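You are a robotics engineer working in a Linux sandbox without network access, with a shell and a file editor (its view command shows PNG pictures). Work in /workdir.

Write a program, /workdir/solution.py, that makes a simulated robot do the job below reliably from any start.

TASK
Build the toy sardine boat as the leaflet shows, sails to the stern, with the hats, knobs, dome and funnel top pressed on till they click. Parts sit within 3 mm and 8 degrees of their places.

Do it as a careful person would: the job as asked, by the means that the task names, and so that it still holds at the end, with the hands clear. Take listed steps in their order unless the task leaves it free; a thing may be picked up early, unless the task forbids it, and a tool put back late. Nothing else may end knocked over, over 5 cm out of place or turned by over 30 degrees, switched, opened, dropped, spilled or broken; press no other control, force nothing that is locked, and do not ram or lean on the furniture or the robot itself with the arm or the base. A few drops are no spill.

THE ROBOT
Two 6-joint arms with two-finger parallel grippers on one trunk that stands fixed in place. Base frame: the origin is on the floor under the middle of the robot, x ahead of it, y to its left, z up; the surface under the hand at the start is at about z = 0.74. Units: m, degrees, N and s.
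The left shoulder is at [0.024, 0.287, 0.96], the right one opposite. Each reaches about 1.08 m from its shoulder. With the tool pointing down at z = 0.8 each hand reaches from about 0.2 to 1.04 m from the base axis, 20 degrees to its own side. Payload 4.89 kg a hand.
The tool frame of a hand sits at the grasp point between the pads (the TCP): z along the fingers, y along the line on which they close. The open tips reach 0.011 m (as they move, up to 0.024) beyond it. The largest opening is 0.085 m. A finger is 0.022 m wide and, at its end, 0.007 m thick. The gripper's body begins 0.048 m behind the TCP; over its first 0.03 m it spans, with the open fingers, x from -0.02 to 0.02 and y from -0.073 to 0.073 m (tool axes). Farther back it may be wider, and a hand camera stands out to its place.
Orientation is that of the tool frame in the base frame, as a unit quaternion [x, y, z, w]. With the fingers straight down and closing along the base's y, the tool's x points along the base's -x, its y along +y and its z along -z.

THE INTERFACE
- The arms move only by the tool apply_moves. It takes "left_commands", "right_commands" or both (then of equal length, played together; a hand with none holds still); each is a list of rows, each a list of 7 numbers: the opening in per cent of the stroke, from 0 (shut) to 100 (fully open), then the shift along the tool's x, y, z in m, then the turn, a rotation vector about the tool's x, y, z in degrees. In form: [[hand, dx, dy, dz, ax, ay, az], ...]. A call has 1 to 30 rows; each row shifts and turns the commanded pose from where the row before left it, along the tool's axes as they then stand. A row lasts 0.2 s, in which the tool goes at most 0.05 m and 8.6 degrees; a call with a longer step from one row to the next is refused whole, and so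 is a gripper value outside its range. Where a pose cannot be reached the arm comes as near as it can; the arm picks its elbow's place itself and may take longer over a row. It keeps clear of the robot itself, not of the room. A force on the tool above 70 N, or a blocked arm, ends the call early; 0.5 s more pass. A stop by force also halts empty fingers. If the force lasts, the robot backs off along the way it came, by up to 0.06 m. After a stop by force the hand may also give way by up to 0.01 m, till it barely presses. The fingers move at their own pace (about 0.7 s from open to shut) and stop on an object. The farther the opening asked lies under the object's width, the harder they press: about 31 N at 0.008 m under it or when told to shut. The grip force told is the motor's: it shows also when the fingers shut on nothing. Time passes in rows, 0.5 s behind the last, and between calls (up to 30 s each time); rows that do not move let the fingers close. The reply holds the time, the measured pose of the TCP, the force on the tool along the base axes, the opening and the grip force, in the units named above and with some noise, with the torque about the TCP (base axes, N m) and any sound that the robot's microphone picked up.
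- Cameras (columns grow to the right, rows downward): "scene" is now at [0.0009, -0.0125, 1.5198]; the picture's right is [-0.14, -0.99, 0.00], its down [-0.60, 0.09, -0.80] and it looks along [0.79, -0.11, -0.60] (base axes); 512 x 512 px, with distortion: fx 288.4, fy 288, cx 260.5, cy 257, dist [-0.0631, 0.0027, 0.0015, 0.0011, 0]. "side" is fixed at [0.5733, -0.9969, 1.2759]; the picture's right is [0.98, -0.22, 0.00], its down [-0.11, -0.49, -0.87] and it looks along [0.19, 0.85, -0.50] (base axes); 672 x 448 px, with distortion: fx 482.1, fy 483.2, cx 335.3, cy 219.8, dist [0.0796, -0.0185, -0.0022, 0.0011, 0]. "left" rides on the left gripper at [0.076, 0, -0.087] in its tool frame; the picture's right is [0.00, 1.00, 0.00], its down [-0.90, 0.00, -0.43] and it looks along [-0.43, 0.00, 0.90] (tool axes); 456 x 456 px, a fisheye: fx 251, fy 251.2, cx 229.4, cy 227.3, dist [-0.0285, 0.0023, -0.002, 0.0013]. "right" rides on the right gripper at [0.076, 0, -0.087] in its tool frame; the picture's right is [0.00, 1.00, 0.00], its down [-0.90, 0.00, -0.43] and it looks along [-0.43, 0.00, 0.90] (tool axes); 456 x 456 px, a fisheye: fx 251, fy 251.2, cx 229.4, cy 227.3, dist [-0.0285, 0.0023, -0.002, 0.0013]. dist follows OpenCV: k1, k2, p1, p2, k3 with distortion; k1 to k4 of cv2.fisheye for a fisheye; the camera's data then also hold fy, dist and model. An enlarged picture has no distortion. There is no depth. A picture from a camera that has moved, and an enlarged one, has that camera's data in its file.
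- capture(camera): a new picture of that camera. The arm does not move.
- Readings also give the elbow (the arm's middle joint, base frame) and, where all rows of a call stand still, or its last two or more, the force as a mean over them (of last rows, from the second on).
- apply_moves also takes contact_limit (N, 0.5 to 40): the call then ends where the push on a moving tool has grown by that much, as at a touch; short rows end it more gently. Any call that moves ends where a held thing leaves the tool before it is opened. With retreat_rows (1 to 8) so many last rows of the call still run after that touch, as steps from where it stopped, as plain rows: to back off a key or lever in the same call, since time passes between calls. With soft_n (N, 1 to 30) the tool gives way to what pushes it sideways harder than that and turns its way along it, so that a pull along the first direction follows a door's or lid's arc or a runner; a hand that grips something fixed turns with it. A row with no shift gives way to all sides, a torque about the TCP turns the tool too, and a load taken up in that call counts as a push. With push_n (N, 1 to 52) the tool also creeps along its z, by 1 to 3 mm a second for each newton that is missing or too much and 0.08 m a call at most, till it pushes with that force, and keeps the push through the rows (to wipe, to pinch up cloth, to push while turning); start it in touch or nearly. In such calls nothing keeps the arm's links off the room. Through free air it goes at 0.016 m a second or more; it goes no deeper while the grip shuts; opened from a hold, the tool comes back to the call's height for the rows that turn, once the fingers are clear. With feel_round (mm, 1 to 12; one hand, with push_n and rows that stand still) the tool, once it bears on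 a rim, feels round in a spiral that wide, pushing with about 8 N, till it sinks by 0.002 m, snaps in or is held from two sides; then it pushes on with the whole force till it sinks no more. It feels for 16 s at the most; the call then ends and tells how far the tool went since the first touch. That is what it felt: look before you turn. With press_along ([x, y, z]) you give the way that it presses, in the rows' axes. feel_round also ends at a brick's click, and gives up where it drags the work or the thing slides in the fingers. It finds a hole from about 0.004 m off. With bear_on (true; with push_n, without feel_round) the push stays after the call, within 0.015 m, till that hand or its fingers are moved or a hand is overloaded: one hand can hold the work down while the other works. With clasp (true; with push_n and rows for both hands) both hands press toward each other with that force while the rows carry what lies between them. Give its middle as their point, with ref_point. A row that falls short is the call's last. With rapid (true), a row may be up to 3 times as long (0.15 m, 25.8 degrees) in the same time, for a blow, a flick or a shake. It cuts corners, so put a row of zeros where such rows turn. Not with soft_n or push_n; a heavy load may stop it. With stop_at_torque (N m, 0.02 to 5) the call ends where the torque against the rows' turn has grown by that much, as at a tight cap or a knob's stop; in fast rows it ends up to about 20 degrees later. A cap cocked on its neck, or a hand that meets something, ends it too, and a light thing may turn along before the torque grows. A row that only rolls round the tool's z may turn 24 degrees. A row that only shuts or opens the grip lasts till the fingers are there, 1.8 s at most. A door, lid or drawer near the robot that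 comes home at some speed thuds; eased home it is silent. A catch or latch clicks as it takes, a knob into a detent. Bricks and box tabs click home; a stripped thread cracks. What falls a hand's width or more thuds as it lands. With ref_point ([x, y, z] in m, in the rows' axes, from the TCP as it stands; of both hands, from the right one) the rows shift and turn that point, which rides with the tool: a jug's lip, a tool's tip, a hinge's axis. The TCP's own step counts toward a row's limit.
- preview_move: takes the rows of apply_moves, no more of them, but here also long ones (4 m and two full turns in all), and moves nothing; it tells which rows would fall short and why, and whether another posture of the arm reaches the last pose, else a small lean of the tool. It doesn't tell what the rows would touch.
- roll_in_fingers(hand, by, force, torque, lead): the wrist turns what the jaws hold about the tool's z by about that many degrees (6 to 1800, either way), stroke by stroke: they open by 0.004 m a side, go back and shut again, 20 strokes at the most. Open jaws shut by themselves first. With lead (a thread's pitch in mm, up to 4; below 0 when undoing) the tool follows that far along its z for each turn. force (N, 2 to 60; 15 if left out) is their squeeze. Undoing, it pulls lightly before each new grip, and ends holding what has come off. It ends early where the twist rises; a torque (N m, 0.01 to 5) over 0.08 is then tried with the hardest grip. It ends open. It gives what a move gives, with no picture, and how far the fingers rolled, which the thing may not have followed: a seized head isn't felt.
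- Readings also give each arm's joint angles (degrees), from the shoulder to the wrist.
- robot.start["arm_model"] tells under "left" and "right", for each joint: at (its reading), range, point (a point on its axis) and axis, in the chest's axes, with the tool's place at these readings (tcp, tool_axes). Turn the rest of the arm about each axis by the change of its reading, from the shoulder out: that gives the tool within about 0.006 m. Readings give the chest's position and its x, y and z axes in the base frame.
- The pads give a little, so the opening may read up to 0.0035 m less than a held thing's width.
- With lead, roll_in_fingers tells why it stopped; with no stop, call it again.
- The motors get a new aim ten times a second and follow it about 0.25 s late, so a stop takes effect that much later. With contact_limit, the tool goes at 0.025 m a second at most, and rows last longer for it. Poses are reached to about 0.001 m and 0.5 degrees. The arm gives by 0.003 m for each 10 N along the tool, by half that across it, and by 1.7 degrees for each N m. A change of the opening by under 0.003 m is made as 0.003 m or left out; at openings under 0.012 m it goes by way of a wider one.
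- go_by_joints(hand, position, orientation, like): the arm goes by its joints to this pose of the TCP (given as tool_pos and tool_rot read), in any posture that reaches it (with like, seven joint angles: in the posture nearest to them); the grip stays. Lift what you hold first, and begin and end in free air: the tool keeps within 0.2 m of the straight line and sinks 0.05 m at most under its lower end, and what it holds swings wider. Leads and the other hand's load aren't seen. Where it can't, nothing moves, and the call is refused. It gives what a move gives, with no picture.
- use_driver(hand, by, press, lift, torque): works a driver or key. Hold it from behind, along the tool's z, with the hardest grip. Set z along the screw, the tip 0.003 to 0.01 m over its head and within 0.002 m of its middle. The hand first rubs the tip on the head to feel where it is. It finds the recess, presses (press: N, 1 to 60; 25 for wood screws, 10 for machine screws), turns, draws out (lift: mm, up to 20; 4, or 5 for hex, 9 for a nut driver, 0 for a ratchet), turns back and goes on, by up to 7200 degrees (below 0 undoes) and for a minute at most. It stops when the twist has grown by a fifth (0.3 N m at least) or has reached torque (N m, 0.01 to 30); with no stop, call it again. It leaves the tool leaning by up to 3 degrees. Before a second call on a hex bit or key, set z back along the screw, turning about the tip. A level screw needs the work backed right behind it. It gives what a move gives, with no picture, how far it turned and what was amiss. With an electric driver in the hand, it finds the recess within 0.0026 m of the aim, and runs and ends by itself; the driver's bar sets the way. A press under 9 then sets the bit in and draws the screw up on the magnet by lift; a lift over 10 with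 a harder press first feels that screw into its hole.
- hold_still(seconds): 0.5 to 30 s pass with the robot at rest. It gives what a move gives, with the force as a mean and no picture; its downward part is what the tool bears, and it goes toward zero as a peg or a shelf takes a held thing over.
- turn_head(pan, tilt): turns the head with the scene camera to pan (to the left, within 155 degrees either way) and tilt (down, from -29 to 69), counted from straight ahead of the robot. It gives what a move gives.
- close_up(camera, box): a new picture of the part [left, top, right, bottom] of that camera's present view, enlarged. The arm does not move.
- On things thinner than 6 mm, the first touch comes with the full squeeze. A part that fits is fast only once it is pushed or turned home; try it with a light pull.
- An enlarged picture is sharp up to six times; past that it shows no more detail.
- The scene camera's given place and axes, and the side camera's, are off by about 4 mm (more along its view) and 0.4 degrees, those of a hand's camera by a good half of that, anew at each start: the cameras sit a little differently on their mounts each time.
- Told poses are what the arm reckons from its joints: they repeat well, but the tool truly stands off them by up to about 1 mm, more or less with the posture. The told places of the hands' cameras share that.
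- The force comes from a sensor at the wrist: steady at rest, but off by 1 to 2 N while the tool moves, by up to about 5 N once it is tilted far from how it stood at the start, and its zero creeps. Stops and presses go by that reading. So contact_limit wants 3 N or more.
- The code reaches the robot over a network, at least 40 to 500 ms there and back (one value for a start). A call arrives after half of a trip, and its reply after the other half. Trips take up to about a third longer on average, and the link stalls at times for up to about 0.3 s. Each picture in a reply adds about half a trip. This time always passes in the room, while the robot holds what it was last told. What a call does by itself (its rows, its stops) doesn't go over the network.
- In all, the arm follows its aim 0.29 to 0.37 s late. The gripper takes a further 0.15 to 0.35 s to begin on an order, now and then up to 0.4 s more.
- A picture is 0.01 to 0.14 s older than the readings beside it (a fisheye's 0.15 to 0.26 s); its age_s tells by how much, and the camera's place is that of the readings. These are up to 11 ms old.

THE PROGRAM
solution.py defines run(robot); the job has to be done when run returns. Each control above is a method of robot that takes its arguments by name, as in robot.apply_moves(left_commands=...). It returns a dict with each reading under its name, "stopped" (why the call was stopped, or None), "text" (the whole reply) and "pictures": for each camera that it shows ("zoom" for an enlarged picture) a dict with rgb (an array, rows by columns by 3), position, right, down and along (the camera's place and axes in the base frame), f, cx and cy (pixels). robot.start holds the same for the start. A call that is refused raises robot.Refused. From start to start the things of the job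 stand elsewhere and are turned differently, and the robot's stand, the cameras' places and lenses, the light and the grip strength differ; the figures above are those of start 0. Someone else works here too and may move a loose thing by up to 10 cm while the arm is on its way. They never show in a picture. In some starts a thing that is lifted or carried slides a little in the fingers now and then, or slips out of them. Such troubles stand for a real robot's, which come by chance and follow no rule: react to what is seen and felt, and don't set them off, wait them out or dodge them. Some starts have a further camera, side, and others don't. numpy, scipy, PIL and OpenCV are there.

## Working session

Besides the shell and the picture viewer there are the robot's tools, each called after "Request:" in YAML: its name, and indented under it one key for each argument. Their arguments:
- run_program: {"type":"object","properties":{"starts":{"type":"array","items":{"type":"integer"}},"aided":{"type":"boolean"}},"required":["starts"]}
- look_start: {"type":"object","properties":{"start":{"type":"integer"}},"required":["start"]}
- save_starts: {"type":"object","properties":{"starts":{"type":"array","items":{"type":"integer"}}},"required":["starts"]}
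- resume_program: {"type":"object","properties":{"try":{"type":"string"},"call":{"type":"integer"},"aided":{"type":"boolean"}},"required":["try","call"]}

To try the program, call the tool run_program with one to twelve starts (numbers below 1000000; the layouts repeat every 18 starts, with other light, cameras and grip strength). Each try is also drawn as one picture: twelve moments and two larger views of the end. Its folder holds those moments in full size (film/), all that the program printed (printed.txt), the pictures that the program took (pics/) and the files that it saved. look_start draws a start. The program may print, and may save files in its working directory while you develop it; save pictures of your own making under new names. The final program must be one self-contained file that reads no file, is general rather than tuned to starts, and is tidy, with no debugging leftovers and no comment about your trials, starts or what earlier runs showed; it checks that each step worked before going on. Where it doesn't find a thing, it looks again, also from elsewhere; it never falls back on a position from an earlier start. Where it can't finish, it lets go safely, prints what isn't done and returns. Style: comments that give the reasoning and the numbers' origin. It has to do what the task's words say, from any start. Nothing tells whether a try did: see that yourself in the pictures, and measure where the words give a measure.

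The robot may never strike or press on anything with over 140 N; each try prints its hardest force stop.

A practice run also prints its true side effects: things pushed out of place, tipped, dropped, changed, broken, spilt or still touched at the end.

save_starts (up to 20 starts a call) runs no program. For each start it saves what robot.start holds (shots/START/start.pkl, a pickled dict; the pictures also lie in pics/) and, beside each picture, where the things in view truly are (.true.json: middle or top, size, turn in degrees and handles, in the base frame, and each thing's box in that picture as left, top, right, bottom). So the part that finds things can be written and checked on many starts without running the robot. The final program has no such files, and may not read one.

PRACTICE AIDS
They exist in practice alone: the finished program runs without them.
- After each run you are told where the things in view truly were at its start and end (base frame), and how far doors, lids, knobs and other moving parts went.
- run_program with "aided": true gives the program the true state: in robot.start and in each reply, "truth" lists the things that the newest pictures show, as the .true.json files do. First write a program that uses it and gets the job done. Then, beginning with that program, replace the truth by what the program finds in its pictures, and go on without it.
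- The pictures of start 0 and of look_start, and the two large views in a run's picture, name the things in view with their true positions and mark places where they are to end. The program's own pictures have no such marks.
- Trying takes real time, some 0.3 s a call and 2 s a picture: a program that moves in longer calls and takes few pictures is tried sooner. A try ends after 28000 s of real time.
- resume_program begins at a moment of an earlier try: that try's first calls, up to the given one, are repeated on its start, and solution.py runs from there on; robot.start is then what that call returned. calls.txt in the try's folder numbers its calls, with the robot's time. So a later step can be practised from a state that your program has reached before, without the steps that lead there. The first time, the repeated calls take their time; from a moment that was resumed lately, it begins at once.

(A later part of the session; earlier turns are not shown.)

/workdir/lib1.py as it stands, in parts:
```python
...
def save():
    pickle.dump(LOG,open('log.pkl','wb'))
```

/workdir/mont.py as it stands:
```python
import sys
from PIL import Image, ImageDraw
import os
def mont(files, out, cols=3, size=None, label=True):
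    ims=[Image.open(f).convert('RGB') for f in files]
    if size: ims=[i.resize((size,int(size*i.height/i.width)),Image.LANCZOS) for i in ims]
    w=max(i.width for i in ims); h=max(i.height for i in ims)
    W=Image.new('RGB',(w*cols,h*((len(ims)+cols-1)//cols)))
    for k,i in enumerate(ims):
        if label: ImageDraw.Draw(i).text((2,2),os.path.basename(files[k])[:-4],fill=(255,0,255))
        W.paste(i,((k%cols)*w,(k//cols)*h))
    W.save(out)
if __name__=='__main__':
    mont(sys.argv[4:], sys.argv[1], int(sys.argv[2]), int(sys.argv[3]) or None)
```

```bash
cd /workdir; python3 - <<'EOF'
import pickle, numpy as np
from PIL import Image
from mont import mont
L=pickle.load(open('runs/010_start1/log.pkl','rb'))
np.set_printoptions(precision=2,suppress=True)
fs=[]
for i,l in enumerate(L):
    c=l['pic']; R=l['R']
    print(i,l['name'],l['side'],round(l['open'],4),R.T@(c['position']-l['p'])*1000, np.round(R.T@c['along']*1000,1), np.round(R.T@c['right']*1000,1))
    if l['name'] in('mizzen','main'):
        Image.fromarray(c['rgb']).save(f'v/s{i}.png'); fs.append(f'v/s{i}.png')
mont(fs[:3]+fs[3:4]+fs[7:11],'v/a.png',4)
EOF
```

```text
0 hull left 0.0853 [ 75.98  -0.28 -86.9 ] [-430.6   -0.8  902.6] [   0.3 1000.1    1. ]
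1 hull left 0.0853 [ 75.57  -0.48 -86.76] [-430.     2.   902.9] [   2.1 1000.    -1.1]
2 hull left 0.0853 [ 75.35  -0.34 -86.94] [-429.7    0.7  903. ] [   1.8 1000.     0.1]
3 mizzen left 0.0853 [ 75.49  -0.16 -86.81] [-429.8    1.5  902.9] [   1.3 1000.    -1.1]
4 mizzen left 0.0853 [ 75.49  -0.16 -86.81] [-429.7    1.5  902.8] [   1.3 1000.    -1.1]
5 mizzen left 0.0853 [ 75.49  -0.16 -86.81] [-429.7    1.5  902.8] [   1.3 1000.    -1. ]
6 mizzen left 0.0853 [ 75.76  -0.48 -87.12] [-430.6    2.6  902.4] [   1.1 1000.    -2.2]
7 mizzen left 0.0853 [ 75.76  -0.48 -87.12] [-430.6    2.6  902.4] [   1.1 1000.    -2.2]
8 mizzen left 0.0853 [ 75.76  -0.48 -87.12] [-430.6    2.6  902.4] [   1.  1000.    -2.3]
9 mizzen left 0.0853 [ 75.66  -0.09 -86.77] [-430.8   -0.2  902.5] [   1.3 1000.     0.9]
10 finger left 0.0853 [ 75.9   -0.42 -86.8 ] [-429.    -0.5  903.3] [   1.6 1000.     1.2]
11 finger left 0.0685 [ 75.9   -0.42 -86.8 ] [-429.    -0.4  903.3] [   1.6 1000.     1.2]
12 finger left 0.0512 [ 75.9   -0.42 -86.8 ] [-429.    -0.4  903.3] [   1.6 1000.     1.2]
13 finger left 0.0344 [ 75.9   -0.42 -86.8 ] [-429.    -0.4  903.3] [   1.6 1000.     1.2]
14 finger left 0.0212 [ 76.    -0.42 -86.8 ] [-429.    -0.5  903.3] [   1.6 1000.     1.2]
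15 finger left 0.0105 [ 75.9   -0.42 -86.8 ] [-429.    -0.5  903.3] [   1.6 1000.     1.2]
16 finger left 0.0 [ 75.9   -0.42 -86.8 ] [-429.    -0.5  903.3] [   1.6 1000.     1.2]
17 hull right 0.0853 [ 75.18   0.32 -86.52] [-430.1   -0.8  902.7] [  1.  999.9   1.4]
18 hull right 0.0853 [ 75.4    0.08 -86.57] [-428.9    0.1  903.3] [   0.5 1000.     0.2]
19 hull right 0.0853 [ 75.14  -0.02 -86.54] [-429.1    0.7  903.3] [  2.4 999.9   0.6]
20 hull right 0.0853 [ 75.35  -0.71 -86.78] [-430.     1.4  902.8] [   1.2 1000.    -1.1]
21 hull right 0.0853 [ 74.99   0.2  -86.51] [-429.    -0.4  903.3] [  -0.  1000.     0.6]
22 hull right 0.0853 [ 76.28  -0.21 -86.64] [-431.7    1.9  902. ] [   3.  1000.    -0.6]
23 main right 0.0853 [ 75.96   0.46 -86.45] [-431.6   -0.6  902.1] [  -0.2 1000.     0.6]
24 main right 0.0853 [ 76.01   0.48 -86.32] [-431.8   -0.7  902. ] [  -0.3 1000.     0.5]
25 main right 0.0853 [ 75.92   0.58 -86.37] [-431.7   -0.9  902.1] [  -0.2 1000.1    0.7]
26 main right 0.0823 [ 76.19   0.07 -86.38] [-431.8    2.5  902. ] [   0.7 1000.    -2.3]
```

View /workdir/v/a.png

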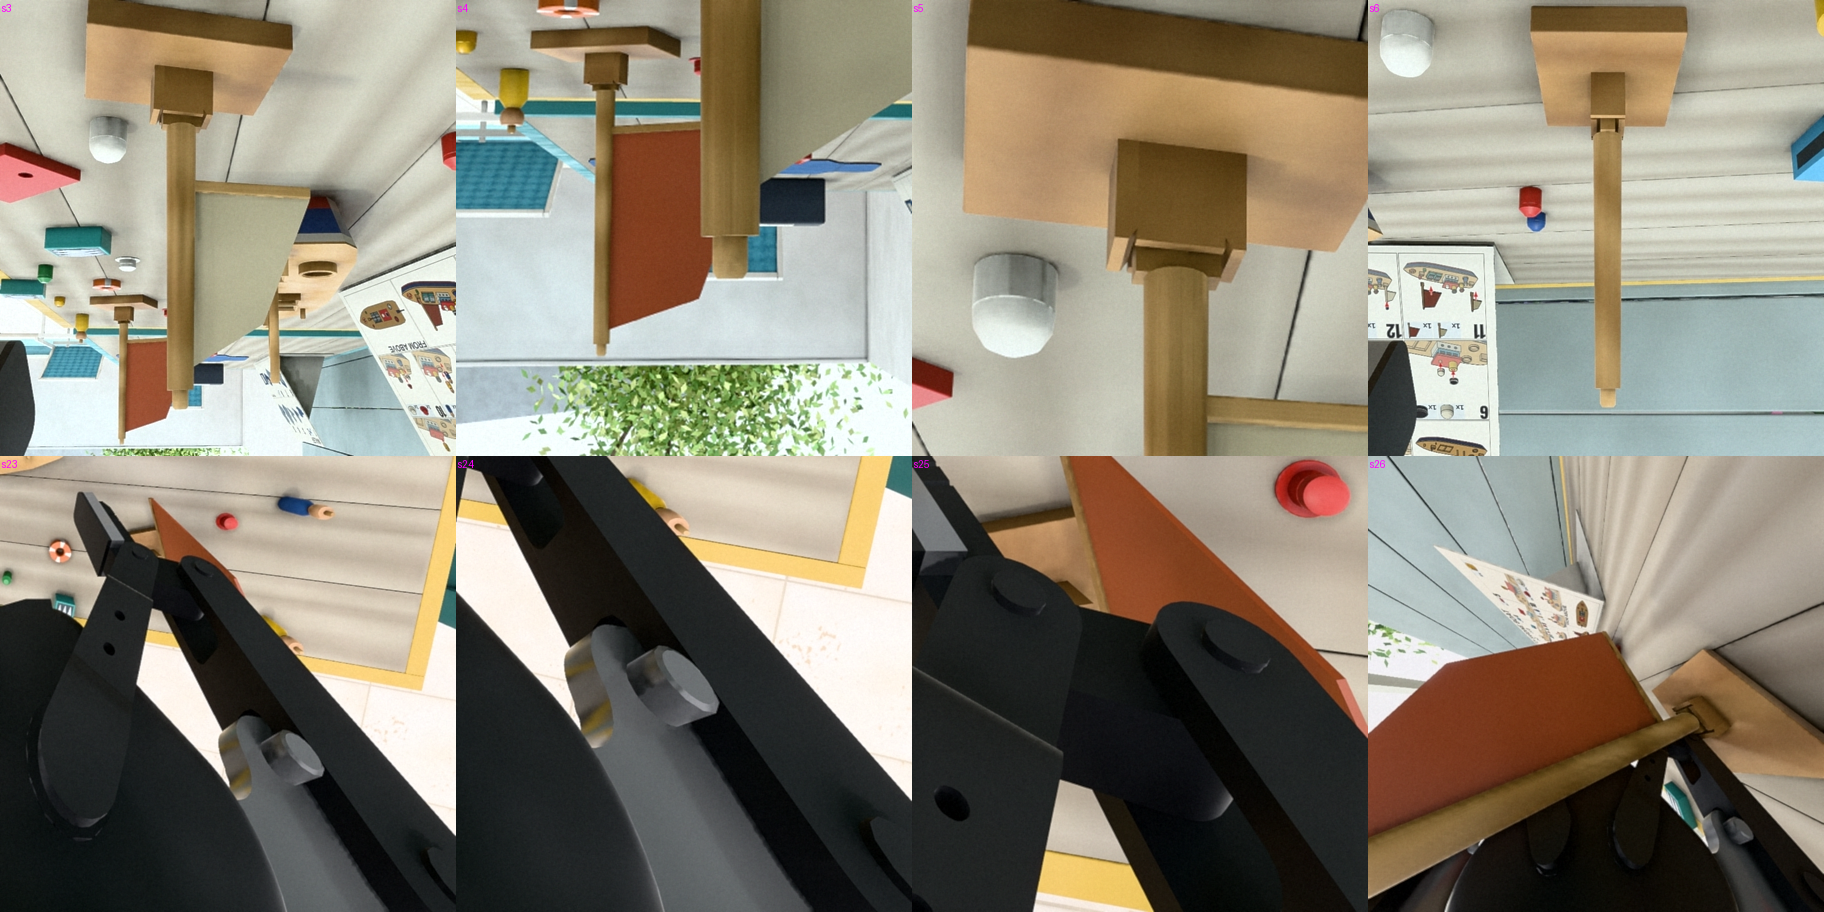

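```bash
mkdir -p /workdir/src; cd /workdir/src; cat > a_geom.py <<'EOF'
import itertools

import cv2
import numpy as np
from scipy import ndimage
from scipy.optimize import linear_sum_assignment
from scipy.spatial import ConvexHull, cKDTree
from scipy.spatial.transform import Rotation

MM = 0.001
UP = np.array([0.0, 0.0, 1.0])


# ---------------------------------------------------------------------------
# Poses (4 x 4 matrices) and cameras
# ---------------------------------------------------------------------------

def pose(p=(0, 0, 0), R=None):
    T = np.eye(4)
    T[:3, 3] = p
    if R is not None:
        T[:3, :3] = R
    return T


def turn(axis, degrees):
    return Rotation.from_euler(axis, degrees, degrees=True).as_matrix()


def level(x, y, z, yaw=0.0):
    return pose((x, y, z), turn('z', yaw))


def inverse(T):
    return pose(-T[:3, :3].T @ T[:3, 3], T[:3, :3].T)


def apply(T, P):
    return np.asarray(P) @ T[:3, :3].T + T[:3, 3]


def shifted(T, d):
    return pose(T[:3, 3] + d, T[:3, :3])


def nudged(T, d, about=None):
    """T shifted by d[:3] and turned by the rotation vector d[3:] (outer axes, about its origin or `about`)."""
    R = cv2.Rodrigues(np.array(d[3:], float))[0]
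    about = T[:3, 3] if about is None else about
    return pose(about + R @ (T[:3, 3] - about) + d[:3], R @ T[:3, :3])


def gap(A, B):
    """The nudge that takes A to B."""
    return np.r_[B[:3, 3] - A[:3, 3], Rotation.from_matrix(B[:3, :3] @ A[:3, :3].T).as_rotvec()]


def norm(v):
    return np.linalg.norm(v, axis=-1)


def unit(v):
    return v / (norm(v)[..., None] + 1e-12)


def wrap(degrees, period=360.0):
    return (degrees + period / 2) % period - period / 2


def yaw_of(T):
    return np.degrees(np.arctan2(T[1, 0], T[0, 0]))


def tilt_of(T):
    return np.degrees(np.arccos(np.clip(T[2, 2], -1, 1)))


class Picture:
    """A picture with its lens and the pose T of its camera (x right, y down, z along the view)."""

    def __init__(self, data, correction=None):
        self.rgb = data['rgb']
        self.size = np.array(self.rgb.shape[1::-1])
        self.f = np.array([data['f'], data.get('fy', data['f'])])
        self.centre = np.array([data['cx'], data['cy']])
        self.lens, self.k = data.get('model'), data.get('dist')
        axes = np.column_stack([data['right'], data['down'], data['along']])
        self.told = pose(data['position'], Rotation.from_matrix(axes).as_matrix())
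        self.T = self.told if correction is None else self.told @ correction

    def bend(self, angle):
        k, a2 = self.k, angle * angle
        return 1 + a2 * (k[0] + a2 * (k[1] + a2 * (k[2] + a2 * k[3])))

    def distort(self, q):
        k, u, v = self.k, q[..., 0], q[..., 1]
        r2 = u * u + v * v
        g = 1 + r2 * (k[0] + r2 * (k[1] + r2 * k[4]))
        return np.stack([u * g + 2 * k[2] * u * v + k[3] * (r2 + 2 * u * u),
                         v * g + k[2] * (r2 + 2 * v * v) + 2 * k[3] * u * v], -1)

    def pixels(self, C):
        """Pixels of points given in the camera's frame."""
        if self.lens == 'fisheye':
            r = norm(C[..., :2]) + 1e-12
            angle = np.arctan2(r, C[..., 2])
            q = C[..., :2] * (angle * self.bend(angle) / r)[..., None]
        else:
            q = C[..., :2] / np.maximum(C[..., 2:], 1e-4)
            if self.lens == 'radial':
                q = self.distort(np.clip(q, -1.6, 1.6))
        return self.centre + self.f * q

    def project(self, P):
        return self.pixels(apply(inverse(self.T), P))

    def rays(self, uv):
        seen = (np.asarray(uv, float) - self.centre) / self.f
        q = seen
        if self.lens == 'fisheye':
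            r = norm(seen) + 1e-12
            angle = r
            for _ in range(8):
                angle = r / self.bend(angle)
            q = seen * (np.tan(np.minimum(angle, 1.5)) / r)[..., None]
        elif self.lens == 'radial':
            for _ in range(12):
                q = q + seen - self.distort(q)
        return unit(np.concatenate([q, np.ones_like(q[..., :1])], -1)) @ self.T[:3, :3].T

    def on_level(self, uv, z):
        d = self.rays(uv)
        return self.T[:3, 3] + d * ((z - self.T[2, 3]) / np.minimum(d[..., 2:], -1e-3))

    def inside(self, uv, margin=0):
        return np.all((uv >= margin) & (uv <= self.size - 1 - margin), axis=-1)

    def scale(self, P):
        """Pixels per metre at the point P."""
        return self.f[0] / norm(P - self.T[:3, 3])


def sample(image, uv):
    """Bilinear samples of an image at an (n, m, 2) array of pixels."""
    return cv2.remap(image, uv.astype(np.float32), None, cv2.INTER_LINEAR, borderMode=cv2.BORDER_REPLICATE)


# ---------------------------------------------------------------------------
# Shapes: convex solids with the edges that show in a picture
# ---------------------------------------------------------------------------

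class Shape:
    """A thing's shape, built from measures in mm and kept in m.

    An edge sample is a point, its tangent, the normals of the two faces that
    meet there, whether they meet in a visible crease, and its paint.
    """

    def __init__(self, spacing=1.0):
        self.spacing = spacing
        self.edges = np.zeros((0, 14))
        self.solids = []

    def add(self, P, tangent, n1, n2, crease, painted):
        columns = [np.broadcast_to(v, P.shape) for v in (P * MM, tangent, n1, n2)]
        flags = np.broadcast_to([crease, painted], (len(P), 2))
        self.edges = np.vstack([self.edges, np.hstack(columns + [flags])])

    def line(self, a, b, n1=UP, n2=UP, crease=True, painted=True):
        a, b = np.array(a, float), np.array(b, float)
        n = max(1, round(norm(b - a) / self.spacing + 0.13))
        self.add(a + np.outer((np.arange(n) + 0.5) / n, b - a), unit(b - a), n1, n2, crease, painted)
        return self

    def solid(self, corners, painted=True):
        hull = ConvexHull(np.array(corners, float) * MM)
        planes = np.unique(np.round(hull.equations, 6), axis=0)
        self.solids.append((hull.points[hull.vertices], planes, painted))
        return hull

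    def convex(self, corners, painted=True):
        hull = self.solid(corners, painted)
        normals, ridges = hull.equations[:, :3], {}
        for i, around in enumerate(hull.neighbors):
            for j in around[around > i]:
                if normals[i] @ normals[j] < 0.9999:
                    ridges[tuple(np.intersect1d(hull.simplices[i], hull.simplices[j]))] = i, j
        for (a, b), (i, j) in sorted(ridges.items()):
            self.line(hull.points[a] / MM, hull.points[b] / MM, normals[i], normals[j],
                      normals[i] @ normals[j] < 0.8, painted)
        return self

    def box(self, length, width, bottom, top, at=(0, 0), painted=True):
        return self.convex([(at[0] + i * length / 2, at[1] + j * width / 2, z)
                            for i in (-1, 1) for j in (-1, 1) for z in (bottom, top)], painted)

    def circle(self, radius, z, at=(0, 0), n1=(0, 1), n2=(0, 1), crease=True, painted=True):
        """A level circle; the normals of its faces are given as (outward, upward)."""
        n = max(16, 4 * round(1.6 * radius / self.spacing + 0.13))
        a = np.arange(n) * 2 * np.pi / n
        out = np.column_stack([np.cos(a), np.sin(a), 0 * a])
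        self.add(radius * out + (at[0], at[1], z), np.cross(UP, out),
                 n1[0] * out + n1[1] * UP, n2[0] * out + n2[1] * UP, crease, painted)
        return self

    def rectangle(self, length, width, z, at=(0, 0)):
        ring = [(at[0] + i * length / 2, at[1] + j * width / 2, z) for i, j in ((-1, -1), (1, -1), (1, 1), (-1, 1))]
        for a, b in zip(ring, ring[1:] + ring[:1]):
            self.line(a, b)
        return self

    def lathe(self, profile, at=(0, 0), painted=True):
        """A convex turned piece from its (radius, height) profile, bottom to top."""
        profile = np.array(profile, float)
        steps = np.diff(profile, axis=0)
        faces = [np.array([0, -1.0]), *unit(steps[:, ::-1] * (1, -1)), np.array([0, 1.0])]
        for (r, z), n1, n2 in zip(profile, faces, faces[1:]):
            self.circle(r, z, at, n1, n2, n1 @ n2 < 0.85, painted)

        def around(count, phase=0.0):
            a = (np.arange(count) + phase) * 2 * np.pi / count
            return np.column_stack([np.cos(a), np.sin(a), 0 * a])

        out, before, after = around(32), around(32, -0.5), around(32, 0.5)
        for start, step, face in zip(profile, steps, faces[1:]):
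            n = max(1, round(norm(step) / self.spacing + 0.13))
            for r, z in start + np.outer((np.arange(n) + 0.5) / n, step):
                self.add(r * out + (at[0], at[1], z), unit(step[0] * out + step[1] * UP),
                         face[0] * before + face[1] * UP, face[0] * after + face[1] * UP, False, painted)
        self.solid(np.vstack([r * around(16) + (at[0], at[1], z) for r, z in profile]), painted)
        return self

    def corners(self):
        return np.vstack([corners for corners, _, _ in self.solids])

    def hides(self, P, eye, grown):
        """Which of the points this shape, grown by that much, hides from the eye (all in its own frame)."""
        hidden = np.zeros(len(P), bool)
        for _, planes, _ in self.solids:
            height = P @ planes[:, :3].T + planes[:, 3] - grown
            rise = (eye - P) @ planes[:, :3].T
            t = -height / np.where(np.abs(rise) < 1e-12, 1e-12, rise)
            enter = np.where(rise < 0, t, 0).max(axis=1)
            leave = np.where(rise >= 0, t, 1).min(axis=1)
            hidden |= np.maximum(enter, 0) < np.minimum(leave, 1)
        return hidden

    def shown(self, eye):
        """The indices of the edge samples seen from the eye, and which of them lie on an outline."""
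        E = self.edges
        view = eye - E[:, :3]
        front1, front2 = np.sum(E[:, 6:9] * view, 1) > 0, np.sum(E[:, 9:12] * view, 1) > 0
        index = np.flatnonzero((front1 != front2) | (front1 & front2 & (E[:, 12] > 0)))
        index = index[~self.hides(E[index, :3], eye, -0.15 * MM)]
        return index, (front1 != front2)[index]
EOF
cat > /workdir/fitdev.py <<'EOF'
import sys; sys.path.insert(0,'/workdir/src')
from a_geom import *
from PIL import Image
np.set_printoptions(precision=2,suppress=True,linewidth=160)
def feat(pic):
    if not hasattr(pic,'ft'):
        lab = cv2.cvtColor(pic.rgb.astype(np.float32)/255, cv2.COLOR_RGB2Lab)
        pic.ft = cv2.GaussianBlur(lab*np.float32([1,1.3,1.3]), (0,0), 0.9)
    return pic.ft
def edge_pts(pic, shape, C):
    idx, sil = shape.shown(inverse(C)[:3,3])
    E = shape.edges[idx]
    uv = pic.pixels(apply(C,E[:,:3])); t = unit(pic.pixels(apply(C,E[:,:3]+1e-4*E[:,3:6]))-uv)
    ok = pic.inside(uv,4)
    return idx[ok], uv[ok], np.column_stack([-t[ok,1],t[ok,0]]), sil[ok]
def match(pic, uv, n, reach):
    s = np.arange(-int(reach*2)-3,int(reach*2)+4)*0.5
    t = n[:,::-1]*(1,-1)
    prof = sum(sample(feat(pic), uv[:,None]+s[None,:,None]*n[:,None]+k*t[:,None]) for k in (-2,0,2))/3
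    g = norm(prof[:,2:]-prof[:,:-2]); s = s[1:-1]
    peak = np.zeros_like(g,bool); peak[:,1:-1] = (g[:,1:-1]>=g[:,:-2])&(g[:,1:-1]>g[:,2:])
    sc = np.where(peak, np.sqrt(g)*np.exp(-0.5*(s/(0.6*reach))**2), 0)
    k = np.clip(sc.argmax(1),1,len(s)-2); i = np.arange(len(k))
    a,b,c = g[i,k-1],g[i,k],g[i,k+1]
    off = s[k]+0.25*(a-c)/np.minimum(a-2*b+c,-1e-6)*1.0
    w = np.clip((b-0.7)/3,0,1)*(sc[i,k]>0)
    return np.clip(off,-reach-1,reach+1), w
def fit(pic, shape, T, sig, reaches=(14,10,7,5,3,2,2)):
    T0=T; sig=np.array(sig,float)*np.r_[[MM]*3,[np.pi/180]*3]; Ci=inverse(pic.T)
    for reach in reaches:
        idx,uv,n,sil = edge_pts(pic,shape,Ci@T)
        off,w = match(pic,uv,n,reach); tgt=uv+off[:,None]*n; P=shape.edges[idx,:3]
        f=lambda T: np.sum((pic.pixels(apply(Ci@T,P))-tgt)*n,1)
        for _ in range(4):
            r=f(T); J=np.column_stack([(f(nudged(T,1e-5*e))-r)/1e-5 for e in np.eye(6)])
            W=w/(1+(r/(0.25*reach))**2)/max(1,reach/2)**2
            H=J.T@(J*W[:,None])+np.diag(sig**-2.); T=nudged(T,-np.linalg.solve(H,J.T@(W*r)+gap(T0,T)/sig**2))
    return T, dict(idx=idx,tgt=tgt,n=n,w=w,r=f(T))
def overlay(pic, items, k=2):
    im=cv2.resize(pic.rgb,None,fx=k,fy=k,interpolation=cv2.INTER_CUBIC)
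    for shape,T in items:
        idx,uv,n,sil=edge_pts(pic,shape,inverse(pic.T)@T)
        for p,s in zip(uv,sil): cv2.circle(im,tuple(np.round(((p+0.5)*k-0.5)*16).astype(int)),14,(255,0,255) if s else (0,255,255),-1,cv2.LINE_AA,4)
    return im
def sheet(ims,cols,out):
    h=max(i.shape[0] for i in ims); w=max(i.shape[1] for i in ims)
    W=np.zeros((h*((len(ims)+cols-1)//cols),w*cols,3),np.uint8)
    for k,i in enumerate(ims): W[k//cols*h:k//cols*h+i.shape[0],k%cols*w:k%cols*w+i.shape[1]]=i
    Image.fromarray(W).save(out)
EOF
cat > /workdir/hullfit.py <<'EOF'
from fitdev import *
import pickle, json, os
G=dict(deck=40.,x0=-200.,y0=46.5,x1=-184.5,y1=56.5,x2=-140.,y2=62.,x3=50.,x4=100.,y4=56.,x5=140.,y5=43.5,x6=176.,y6=23.,x7=200.,y7=2.6,
  s1=-177.5,s2=98.,sl=25.4,sw=14.4,sh=20.,rx=-133.,ry=34.,ro=15.,rh=7.,ri=12.5,d1=-80.,d2=-42.,dr=3.5,dh1=90.,dh2=66.,
  b1=11.,b2=48.,bl=37.,bw=57.,bh=6.,lx=96.,ly=38.,lr=2.5,lh=9.,px=152.,pr=6.,ph=11.)
if os.path.exists('hullG.json'): G.update(json.load(open('hullG.json')))
def hull(G):
    g=type('G',(),G); s=Shape(2.0); D=0
    half=[(g.x0,g.y0),(g.x1,g.y1),(g.x2,g.y2),(g.x3,g.y2),(g.x4,g.y4),(g.x5,g.y5),(g.x6,g.y6),(g.x7,g.y7)]
    ring=[(x,-y,D) for x,y in half]+[(x,y,D) for x,y in half[::-1]]
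    for a,b in zip(ring,ring[1:]+ring[:1]): s.line(a,b)
    for x in (g.s1,g.s2): s.box(g.sl,g.sw,0,g.sh,(x,0))
    for y in (-1,1):
        s.lathe([(g.ro,0),(g.ro,g.rh)],(g.rx,y*g.ry)).circle(g.ri,g.rh,(g.rx,y*g.ry))
        s.lathe([(g.lr,0),(g.lr,g.lh-0.8),(g.lr-0.6,g.lh)],(g.lx,y*g.ly))
    for x,h in ((g.d1,g.dh1),(g.d2,g.dh2)): s.lathe([(g.dr,0),(g.dr,h-1.2),(g.dr-0.9,h)],(x,0))
    s.box(g.b2-g.b1+g.bl,g.bw,0,g.bh,((g.b1+g.b2)/2,0))
    s.lathe([(g.pr,0),(g.pr,g.ph-1.2),(g.pr-1,g.ph)],(g.px,0))
    return s
if __name__=='__main__':
    L=[l for l in pickle.load(open('runs/009_start17/log.pkl','rb')) if l['name']=='hull']
    pics=[Picture(l['pic']) for l in L]; S=hull(G)
    T0=level(0.852,0.052,0.781,83)
    Ts=[fit(p,S,T0,[4,4,2,.3,.3,1],(20,14,14,10,10,7,5,3,2,2))[0] for p in pics]
    for T in Ts: print(gap(T0,T)*[1e3,1e3,1e3,57.3,57.3,57.3])
    sheet([overlay(p,[(S,T)],1) for p,T in zip(pics,Ts)],4,'v/a.png')
EOF
cd /workdir; python3 hullfit.py
```

```text
[ 0.74 -0.34  0.71 -0.16 -0.22 -0.09]
[ 0.18  0.69  2.36 -0.4   0.04 -0.2 ]
[ 0.59  0.48  1.18 -0.26 -0.39 -0.2 ]
[ 0.62  0.73  1.18 -0.08 -0.22 -0.02]
[ 0.45  1.12  2.05  0.04 -0.13  0.02]
[-0.05  0.56  1.63 -0.15 -0.09 -0.12]
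[ 0.12 -0.05  2.27  0.1   0.01  0.01]
[-1.4   0.36  2.37  0.17  0.13  0.1 ]
[ 0.4   0.21  1.71 -0.35 -0.14 -0.02]
[ 0.64  1.15  1.35 -0.23 -0.05 -0.06]
[ 0.11  1.33  1.88 -0.25  0.05 -0.02]
[-0.27  0.16  2.23 -0.23  0.14  0.  ]
```

View /workdir/v/a.png

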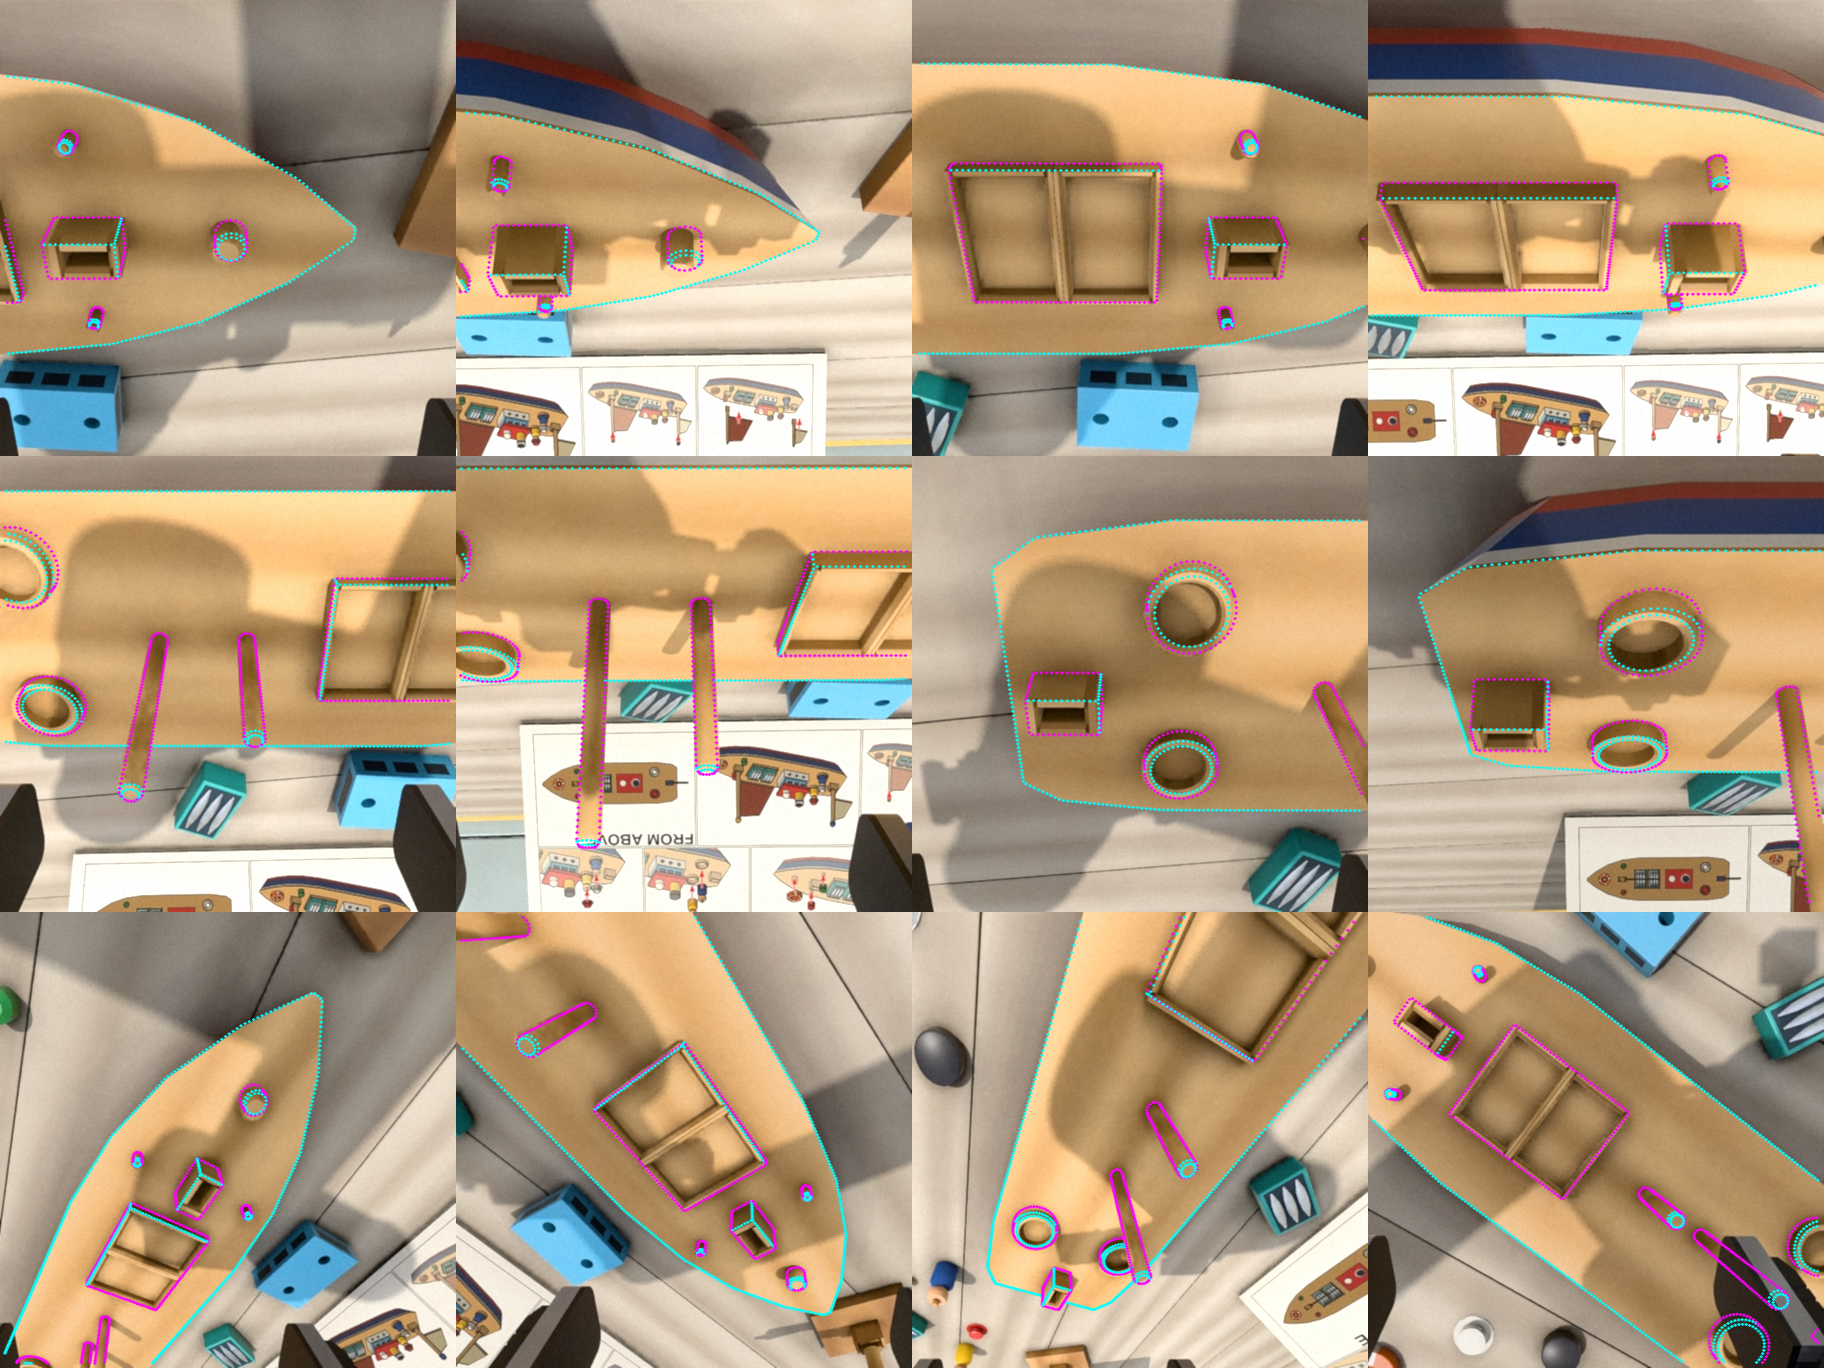

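```bash
cd /workdir; cat > ba.py <<'EOF'
from fitdev import *
def refine(build, G, free, pics, Ts, sig, reaches=(4,3,2,2,1.5), verbose=True):
    """free per-view poses, shared shape parameters"""
    G=dict(G); Ts=list(Ts); sig=np.array(sig,float)*np.r_[[MM]*3,[np.pi/180]*3]; T0=list(Ts); G0=dict(G)
    for reach in reaches:
        S=build(G); dS=[]
        for k in free:
            E=build({**G,k:G[k]+1e-3}).edges
            if E.shape!=S.edges.shape: E=2*S.edges-build({**G,k:G[k]-1e-3}).edges
            dS.append(E[:,:3])
        n=len(free); N=n+6*len(pics); obs=[]
        for i,p in enumerate(pics):
            Ci=inverse(p.T); idx,uv,nn,sil=edge_pts(p,S,Ci@Ts[i]); off,w=match(p,uv,nn,reach)
            f=lambda T,P: np.sum((p.pixels(apply(Ci@T,P[idx]))-uv)*nn,1)
            J=np.zeros((len(idx),N))
            for j in range(n): J[:,j]=f(Ts[i],dS[j])/1e-3
            for j in range(6): J[:,n+6*i+j]=f(nudged(Ts[i],1e-6*np.eye(6)[j]),S.edges[:,:3])/1e-6
            obs.append((J,-off,w))
        J,r0,w=[np.concatenate(x) for x in zip(*obs)]
        pri=np.r_[[1/2.**2]*n,np.tile(sig**-2,len(pics))]; e0=np.r_[[G[k]-G0[k] for k in free],np.concatenate([gap(a,b) for a,b in zip(T0,Ts)])]
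        d=np.zeros(N)
        for _ in range(6):
            r=r0+J@d; W=w/(1+(r/(0.25*reach))**2); H=J.T@(J*W[:,None])+np.diag(pri)
            d=-np.linalg.solve(H,J.T@(W*r0)+pri*e0)
        for j,k in enumerate(free): G[k]+=d[j]
        Ts=[nudged(T,d[n+6*i:n+6*i+6]) for i,T in enumerate(Ts)]
        if verbose: print('reach',reach,'med|r|',np.round(np.median(np.abs(r[w>0.5])),3),len(r))
    sd=np.sqrt(np.diag(np.linalg.inv(H)))[:n]
    if verbose: print('  '.join(f'{k}={G[k]:.2f}({s:.2f})' for k,s in zip(free,sd)))
    return G,Ts
EOF
cat > hb.py <<'EOF'
from hullfit import *
from ba import refine
sets=[('runs/009_start17/log.pkl',level(0.852,0.052,0.782,83)),('runs/010_start1/log.pkl',level(0.925,-0.091,0.782,-83))]
pics=[];Ts=[];meta=[]
S=hull(G)
for f,T0 in sets:
    for l in pickle.load(open(f,'rb')):
        if l['name']=='hull':
            p=Picture(l['pic']); T,o=fit(p,S,T0,[4,4,2,.3,.3,1],(24,20,14,14,10,10,7,5,3,2,2)); pics.append(p); Ts.append(T); meta.append((f,l['side'],l['p'],l['R'],l['q']))
            print(f[5:8],l['side'],gap(T0,T)*[1e3,1e3,1e3,57.3,57.3,57.3],np.mean((abs(o['r'])<1)&(o['w']>.3)).round(2))
free=[k for k in G if k not in('deck','x0','x7')]
G2,Ts=refine(hull,G,free,pics,Ts,[5,5,5,1,1,1],(5,4,4,3,3,2,2,1.5))
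json.dump(G2,open('hullG.json','w')); pickle.dump((meta,[p.T for p in pics],Ts),open('hullviews.pkl','wb'))
EOF
python3 hb.py
```

```text
009 left [ 0.22 -0.84  0.45  0.05 -0.19  0.02] 0.5
009 left [ 0.12  0.72  1.41 -0.42  0.05 -0.23] 0.53
009 left [ 0.59  0.47  0.19 -0.27 -0.38 -0.21] 0.71
009 left [ 0.61  0.73  0.19 -0.08 -0.22 -0.02] 0.66
009 left [0.33 1.14 1.32 0.07 0.   0.04] 0.63
009 left [-0.17  0.58  0.73 -0.19 -0.04 -0.18] 0.61
009 left [ 0.1  -0.04  1.33  0.11  0.03  0.01] 0.52
009 left [-1.44  0.36  1.43  0.19  0.13  0.09] 0.58
009 left [ 0.39  0.22  0.77 -0.37 -0.12 -0.03] 0.73
009 left [ 0.63  1.14  0.39 -0.22 -0.03 -0.06] 0.67
009 left [ 0.11  1.34  0.9  -0.25  0.07 -0.02] 0.66
009 left [-0.26  0.25  1.17 -0.23  0.16 -0.  ] 0.55
010 left [ 0.55  3.55  0.69 -0.14 -0.27  0.09] 0.62
010 left [ 1.88  3.08  1.07 -0.18  0.14  0.01] 0.73
010 left [ 3.33  1.45  0.67 -0.11 -0.07  0.21] 0.79
010 right [ 0.11 -1.42 -2.17  0.12  0.06  0.36] 0.53
010 right [-2.33 -3.57  0.14  0.11 -0.44  0.46] 0.63
010 right [ 1.62 -1.9  -3.05  0.04 -0.11  0.48] 0.71
010 right [ 2.12 -0.36 -2.68 -0.08 -0.13  0.37] 0.71
010 right [ 2.23 -1.42 -2.17 -0.09 -0.02  0.46] 0.76
010 right [ 1.11  3.11 -0.27 -0.07 -0.12  0.28] 0.72
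reach 5 med|r| 0.314 14851
reach 4 med|r| 0.268 14754
reach 4 med|r| 0.245 14719
reach 3 med|r| 0.223 14753
reach 3 med|r| 0.209 14754
reach 2 med|r| 0.183 14751
reach 2 med|r| 0.166 14787
reach 1.5 med|r| 0.154 14795
y0=46.04(0.14)  x1=-185.01(0.28)  y1=56.03(0.10)  x2=-139.76(0.53)  y2=62.11(0.03)  x3=49.99(0.42)  x4=100.02(0.33)  y4=56.11(0.08)  x5=140.09(0.35)  y5=43.05(0.15)  x6=174.81(0.44)  y6=23.24(0.30)  y7=3.05(0.11)  s1=-177.92(0.05)  s2=99.98(0.09)  sl=24.44(0.04)  sw=14.49(0.06)  sh=20.01(0.04)  rx=-133.93(0.06)  ry=33.13(0.03)  ro=14.74(0.03)  rh=7.14(0.04)  ri=11.28(0.03)  d1=-78.91(0.07)  d2=-40.95(0.08)  dr=3.89(0.01)  dh1=88.21(0.12)  dh2=65.15(0.10)  b1=12.38(0.82)  b2=48.82(0.82)  bl=36.72(1.63)  bw=57.40(0.05)  bh=6.98(0.04)  lx=96.04(0.09)  ly=38.09(0.04)  lr=2.82(0.02)  lh=12.16(0.07)  px=149.96(0.10)  pr=5.84(0.03)  ph=13.95(0.11)
```

```bash
cd /workdir; cat > hb2.py <<'EOF'
from hullfit import *
from scipy.optimize import least_squares
G.update(y0=46,x1=-185,y1=56,x2=-140,y2=62,x3=50,x4=100,y4=56,x5=140,y5=43,x6=175,y6=23,y7=3,s1=-178,s2=100,sl=24.4,sw=14.4,sh=20,rx=-134,ry=33,ro=14.7,rh=7,ri=11.3,d1=-79,d2=-41,dr=3.9,dh1=88,dh2=65,b1=12.5,b2=48.5,bl=37.3,bw=57.4,bh=7,lx=96,ly=38,lr=2.85,lh=12,px=150,pr=5.85,ph=14)
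json.dump(G,open('hullG.json','w'))
meta,Cs,Ts=pickle.load(open('hullviews.pkl','rb'))
pics=[Picture(l['pic']) for f in ('runs/009_start17/log.pkl','runs/010_start1/log.pkl') for l in pickle.load(open(f,'rb')) if l['name']=='hull']
S=hull(G); Ts=[fit(p,S,T,[4,4,4,1,1,1],(3,2,2,1.5))[0] for p,T in zip(pics,Ts)]
U=np.r_[[1e3]*3,[57.3]*3]
MOUNT=pose((0.076,0,-0.087),np.column_stack([[0,1,0],[-np.cos(.445),0,-np.sin(.445)],[-np.sin(.445),0,np.cos(.445)]]))
for name,sel in (('17L',range(12)),('1R',range(15,21))):
  for src in ('cam','tool'):
    told=[Cs[i] if src=='cam' else pose(meta[i][2],meta[i][3])@MOUNT for i in sel]
    rel=[inverse(Cs[i])@Ts[i] for i in sel]
    def res(x,show=False):
        H=level(*x[:4]); X=nudged(np.eye(4),x[4:]/U); out=[]
        for C,r in zip(told,rel):
            T=C@X@r; P=apply(inverse(T),apply(C,[0,0,0.15]))
            out.append(np.r_[(apply(T,P)-apply(H,P))*1e3,gap(H,T)[3:]*57.3])
        out=np.array(out)
        if show: print(out); print('rms',out.std(0))
        return np.r_[(out/[.3,.3,.3,.07,.07,.07]).ravel(),x[4:]/[2,2,2,.3,.3,.3]]
    T=Ts[sel[0]]; r=least_squares(res,np.r_[T[:3,3],yaw_of(T),np.zeros(6)],x_scale='jac')
    print(name,src,np.round(r.x[:3]*1e3,2),r.x[3:]); res(r.x,True)
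EOF
python3 hb2.py
```

```text
17L cam [852.28  51.9  782.06] [83.02  0.53  0.15  0.68  0.15 -0.12 -0.04]
[[-0.14 -0.03 -0.15 -0.06 -0.09 -0.02]
 [ 0.35  0.03  0.15 -0.03 -0.01 -0.04]
 [-0.03 -0.18  0.15  0.06 -0.04  0.03]
 [ 0.25  0.21 -0.2  -0.05 -0.01  0.01]
 [ 0.13 -0.1   0.18  0.04  0.02 -0.  ]
 [-0.    0.21  0.01 -0.    0.03  0.  ]
 [-0.01 -0.05 -0.08 -0.01 -0.02  0.02]
 [-0.2  -0.1  -0.3   0.12  0.03  0.11]
 [-0.08  0.29  0.12  0.02 -0.04 -0.01]
 [ 0.06 -0.01 -0.09 -0.08 -0.04  0.  ]
 [-0.12 -0.03 -0.02  0.03  0.01 -0.02]
 [-0.2  -0.24  0.23  0.07  0.04 -0.01]]
rms [0.16 0.16 0.16 0.06 0.04 0.04]
17L tool [851.77  52.14 782.16] [82.98  0.72  0.32  0.83  0.16 -0.13 -0.05]
[[ 0.07 -0.1   0.01 -0.18 -0.09 -0.12]
 [ 0.16 -0.05 -0.04 -0.07 -0.03 -0.07]
 [-0.06  0.12 -0.02  0.08 -0.02  0.01]
 [ 0.21  0.17 -0.4  -0.07 -0.02 -0.05]
 [ 0.01 -0.11  0.12  0.04  0.03 -0.02]
 [-0.03  0.05 -0.14  0.03  0.08  0.05]
 [-0.06 -0.02  0.01  0.03  0.01  0.08]
 [-0.01 -0.21 -0.13  0.07 -0.07  0.15]
 [ 0.06 -0.16  0.21  0.03 -0.14  0.03]
 [-0.07  0.2   0.01 -0.03 -0.05  0.03]
 [-0.12  0.19  0.08  0.12 -0.03 -0.13]
 [-0.14 -0.07  0.28  0.07  0.    0.09]]
rms [0.1  0.14 0.17 0.08 0.06 0.08]
1R cam [927.47 -88.94 779.48] [-84.58   6.75  -0.23   2.4   -0.12  -1.15   1.45]
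[[ 3.65 -0.72 -1.08 -0.17 -0.03  0.1 ]
 [-4.31 -0.81  2.07 -0.54 -0.7  -0.74]
 [ 1.11 -0.59 -0.98  0.08  0.06  0.05]
 [-0.81 -0.66 -0.77 -0.11  0.06  0.01]
 [-0.39  0.69  0.24  0.6   0.48  0.23]
 [ 0.74  2.08  0.53 -0.63  0.08  0.31]]
rms [2.4  1.06 1.11 0.41 0.35 0.34]
1R tool [927.02 -89.05 779.52] [-84.57   6.82   0.02   2.75  -0.08  -1.12   1.37]
[[ 3.59 -0.73 -0.97 -0.11 -0.    0.13]
 [-4.05 -0.81  2.24 -0.52 -0.75 -0.7 ]
 [ 1.12 -0.49 -0.85  0.13  0.02 -0.  ]
 [-1.04 -0.59 -0.91 -0.14 -0.   -0.  ]
 [-0.46  0.5   0.12  0.6   0.42  0.31]
 [ 0.83  2.12  0.36 -0.55 -0.03  0.21]]
rms [2.33 1.05 1.13 0.39 0.35 0.33]
```

```bash
cd /workdir; cat >> hb2.py <<'EOF'
sheet([overlay(pics[i],[(S,Ts[i])],1) for i in range(15,21)],3,'v/a.png')
for i in range(15,21): print(meta[i][2],meta[i][4], gap(Ts[15],Ts[i])*U)
EOF
python3 hb2.py | tail -6; cat runs/010_start1/calls.txt | tr '\n' ';'
```

```text
[ 0.88 -0.24  0.91] [3.0, 47.0, 0.0, 61.5, 120.5, 89.4, -3.8] [0. 0. 0. 0. 0. 0.]
[ 0.88 -0.24  0.9 ] [-3.0, 44.1, 0.0, 75.2, 140.5, 68.4, -43.8] [-1.7  -2.22  1.22 -0.82 -1.11 -0.91]
[ 0.87 -0.14  0.9 ] [10.0, 47.1, 0.0, 66.5, 133.5, 90.0, 0.1] [ 0.85  0.16  0.11  0.    0.05 -0.06]
[ 0.88 -0.19  0.92] [1.2, 48.1, 0.0, 58.2, 113.9, 71.3, -67.4] [ 1.82  0.82  0.17 -0.14 -0.22 -0.1 ]
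[ 0.87 -0.11  0.92] [7.9, 44.3, 0.0, 81.3, 165.4, 75.3, -16.7] [ 1.59  0.49  0.73 -0.08  0.05 -0.1 ]
[ 0.88 -0.2   0.98] [3.4, 39.9, 0.0, 68.6, 131.6, 80.7, -175.2] [ 1.14  4.57  0.39 -1.52 -0.5  -0.18]
1 2.3 s apply_moves;2 5.7 s apply_moves;3 5.7 s close_up;4 8.3 s apply_moves;5 8.4 s close_up;6 11.1 s apply_moves;7 11.2 s close_up;8 13.0 s apply_moves;9 16.1 s apply_moves;10 16.1 s close_up;11 16.3 s close_up;12 16.4 s close_up;13 20.5 s apply_moves;14 20.6 s close_up;15 20.7 s close_up;16 20.8 s close_up;17 24.6 s apply_moves;18 24.6 s close_up;19 27.4 s apply_moves;20 29.5 s apply_moves;21 29.6 s close_up;22 32.2 s apply_moves;23 32.3 s close_up;24 34.9 s apply_moves;25 34.9 s close_up;26 37.5 s apply_moves;27 37.6 s close_up;28 40.1 s apply_moves;29 40.2 s close_up;30 42.5 s apply_moves;31 42.6 s close_up;32 45.2 s apply_moves;33 45.3 s close_up;34 47.8 s apply_moves;35 52.1 s apply_moves;36 52.2 s close_up;37 55.6 s apply_moves;38 55.6 s close_up;39 58.8 s apply_moves;40 58.9 s close_up;41 62.6 s apply_moves;42 62.7 s close_up;43 66.1 s apply_moves;44 66.2 s close_up;45 71.3 s apply_moves;46 71.4 s close_up;47 72.3 s apply_moves;48 73.5 s apply_moves;49 73.5 s close_up;50 73.6 s close_up;51 73.8 s close_up;52 78.2 s apply_moves;53 78.3 s close_up;
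```

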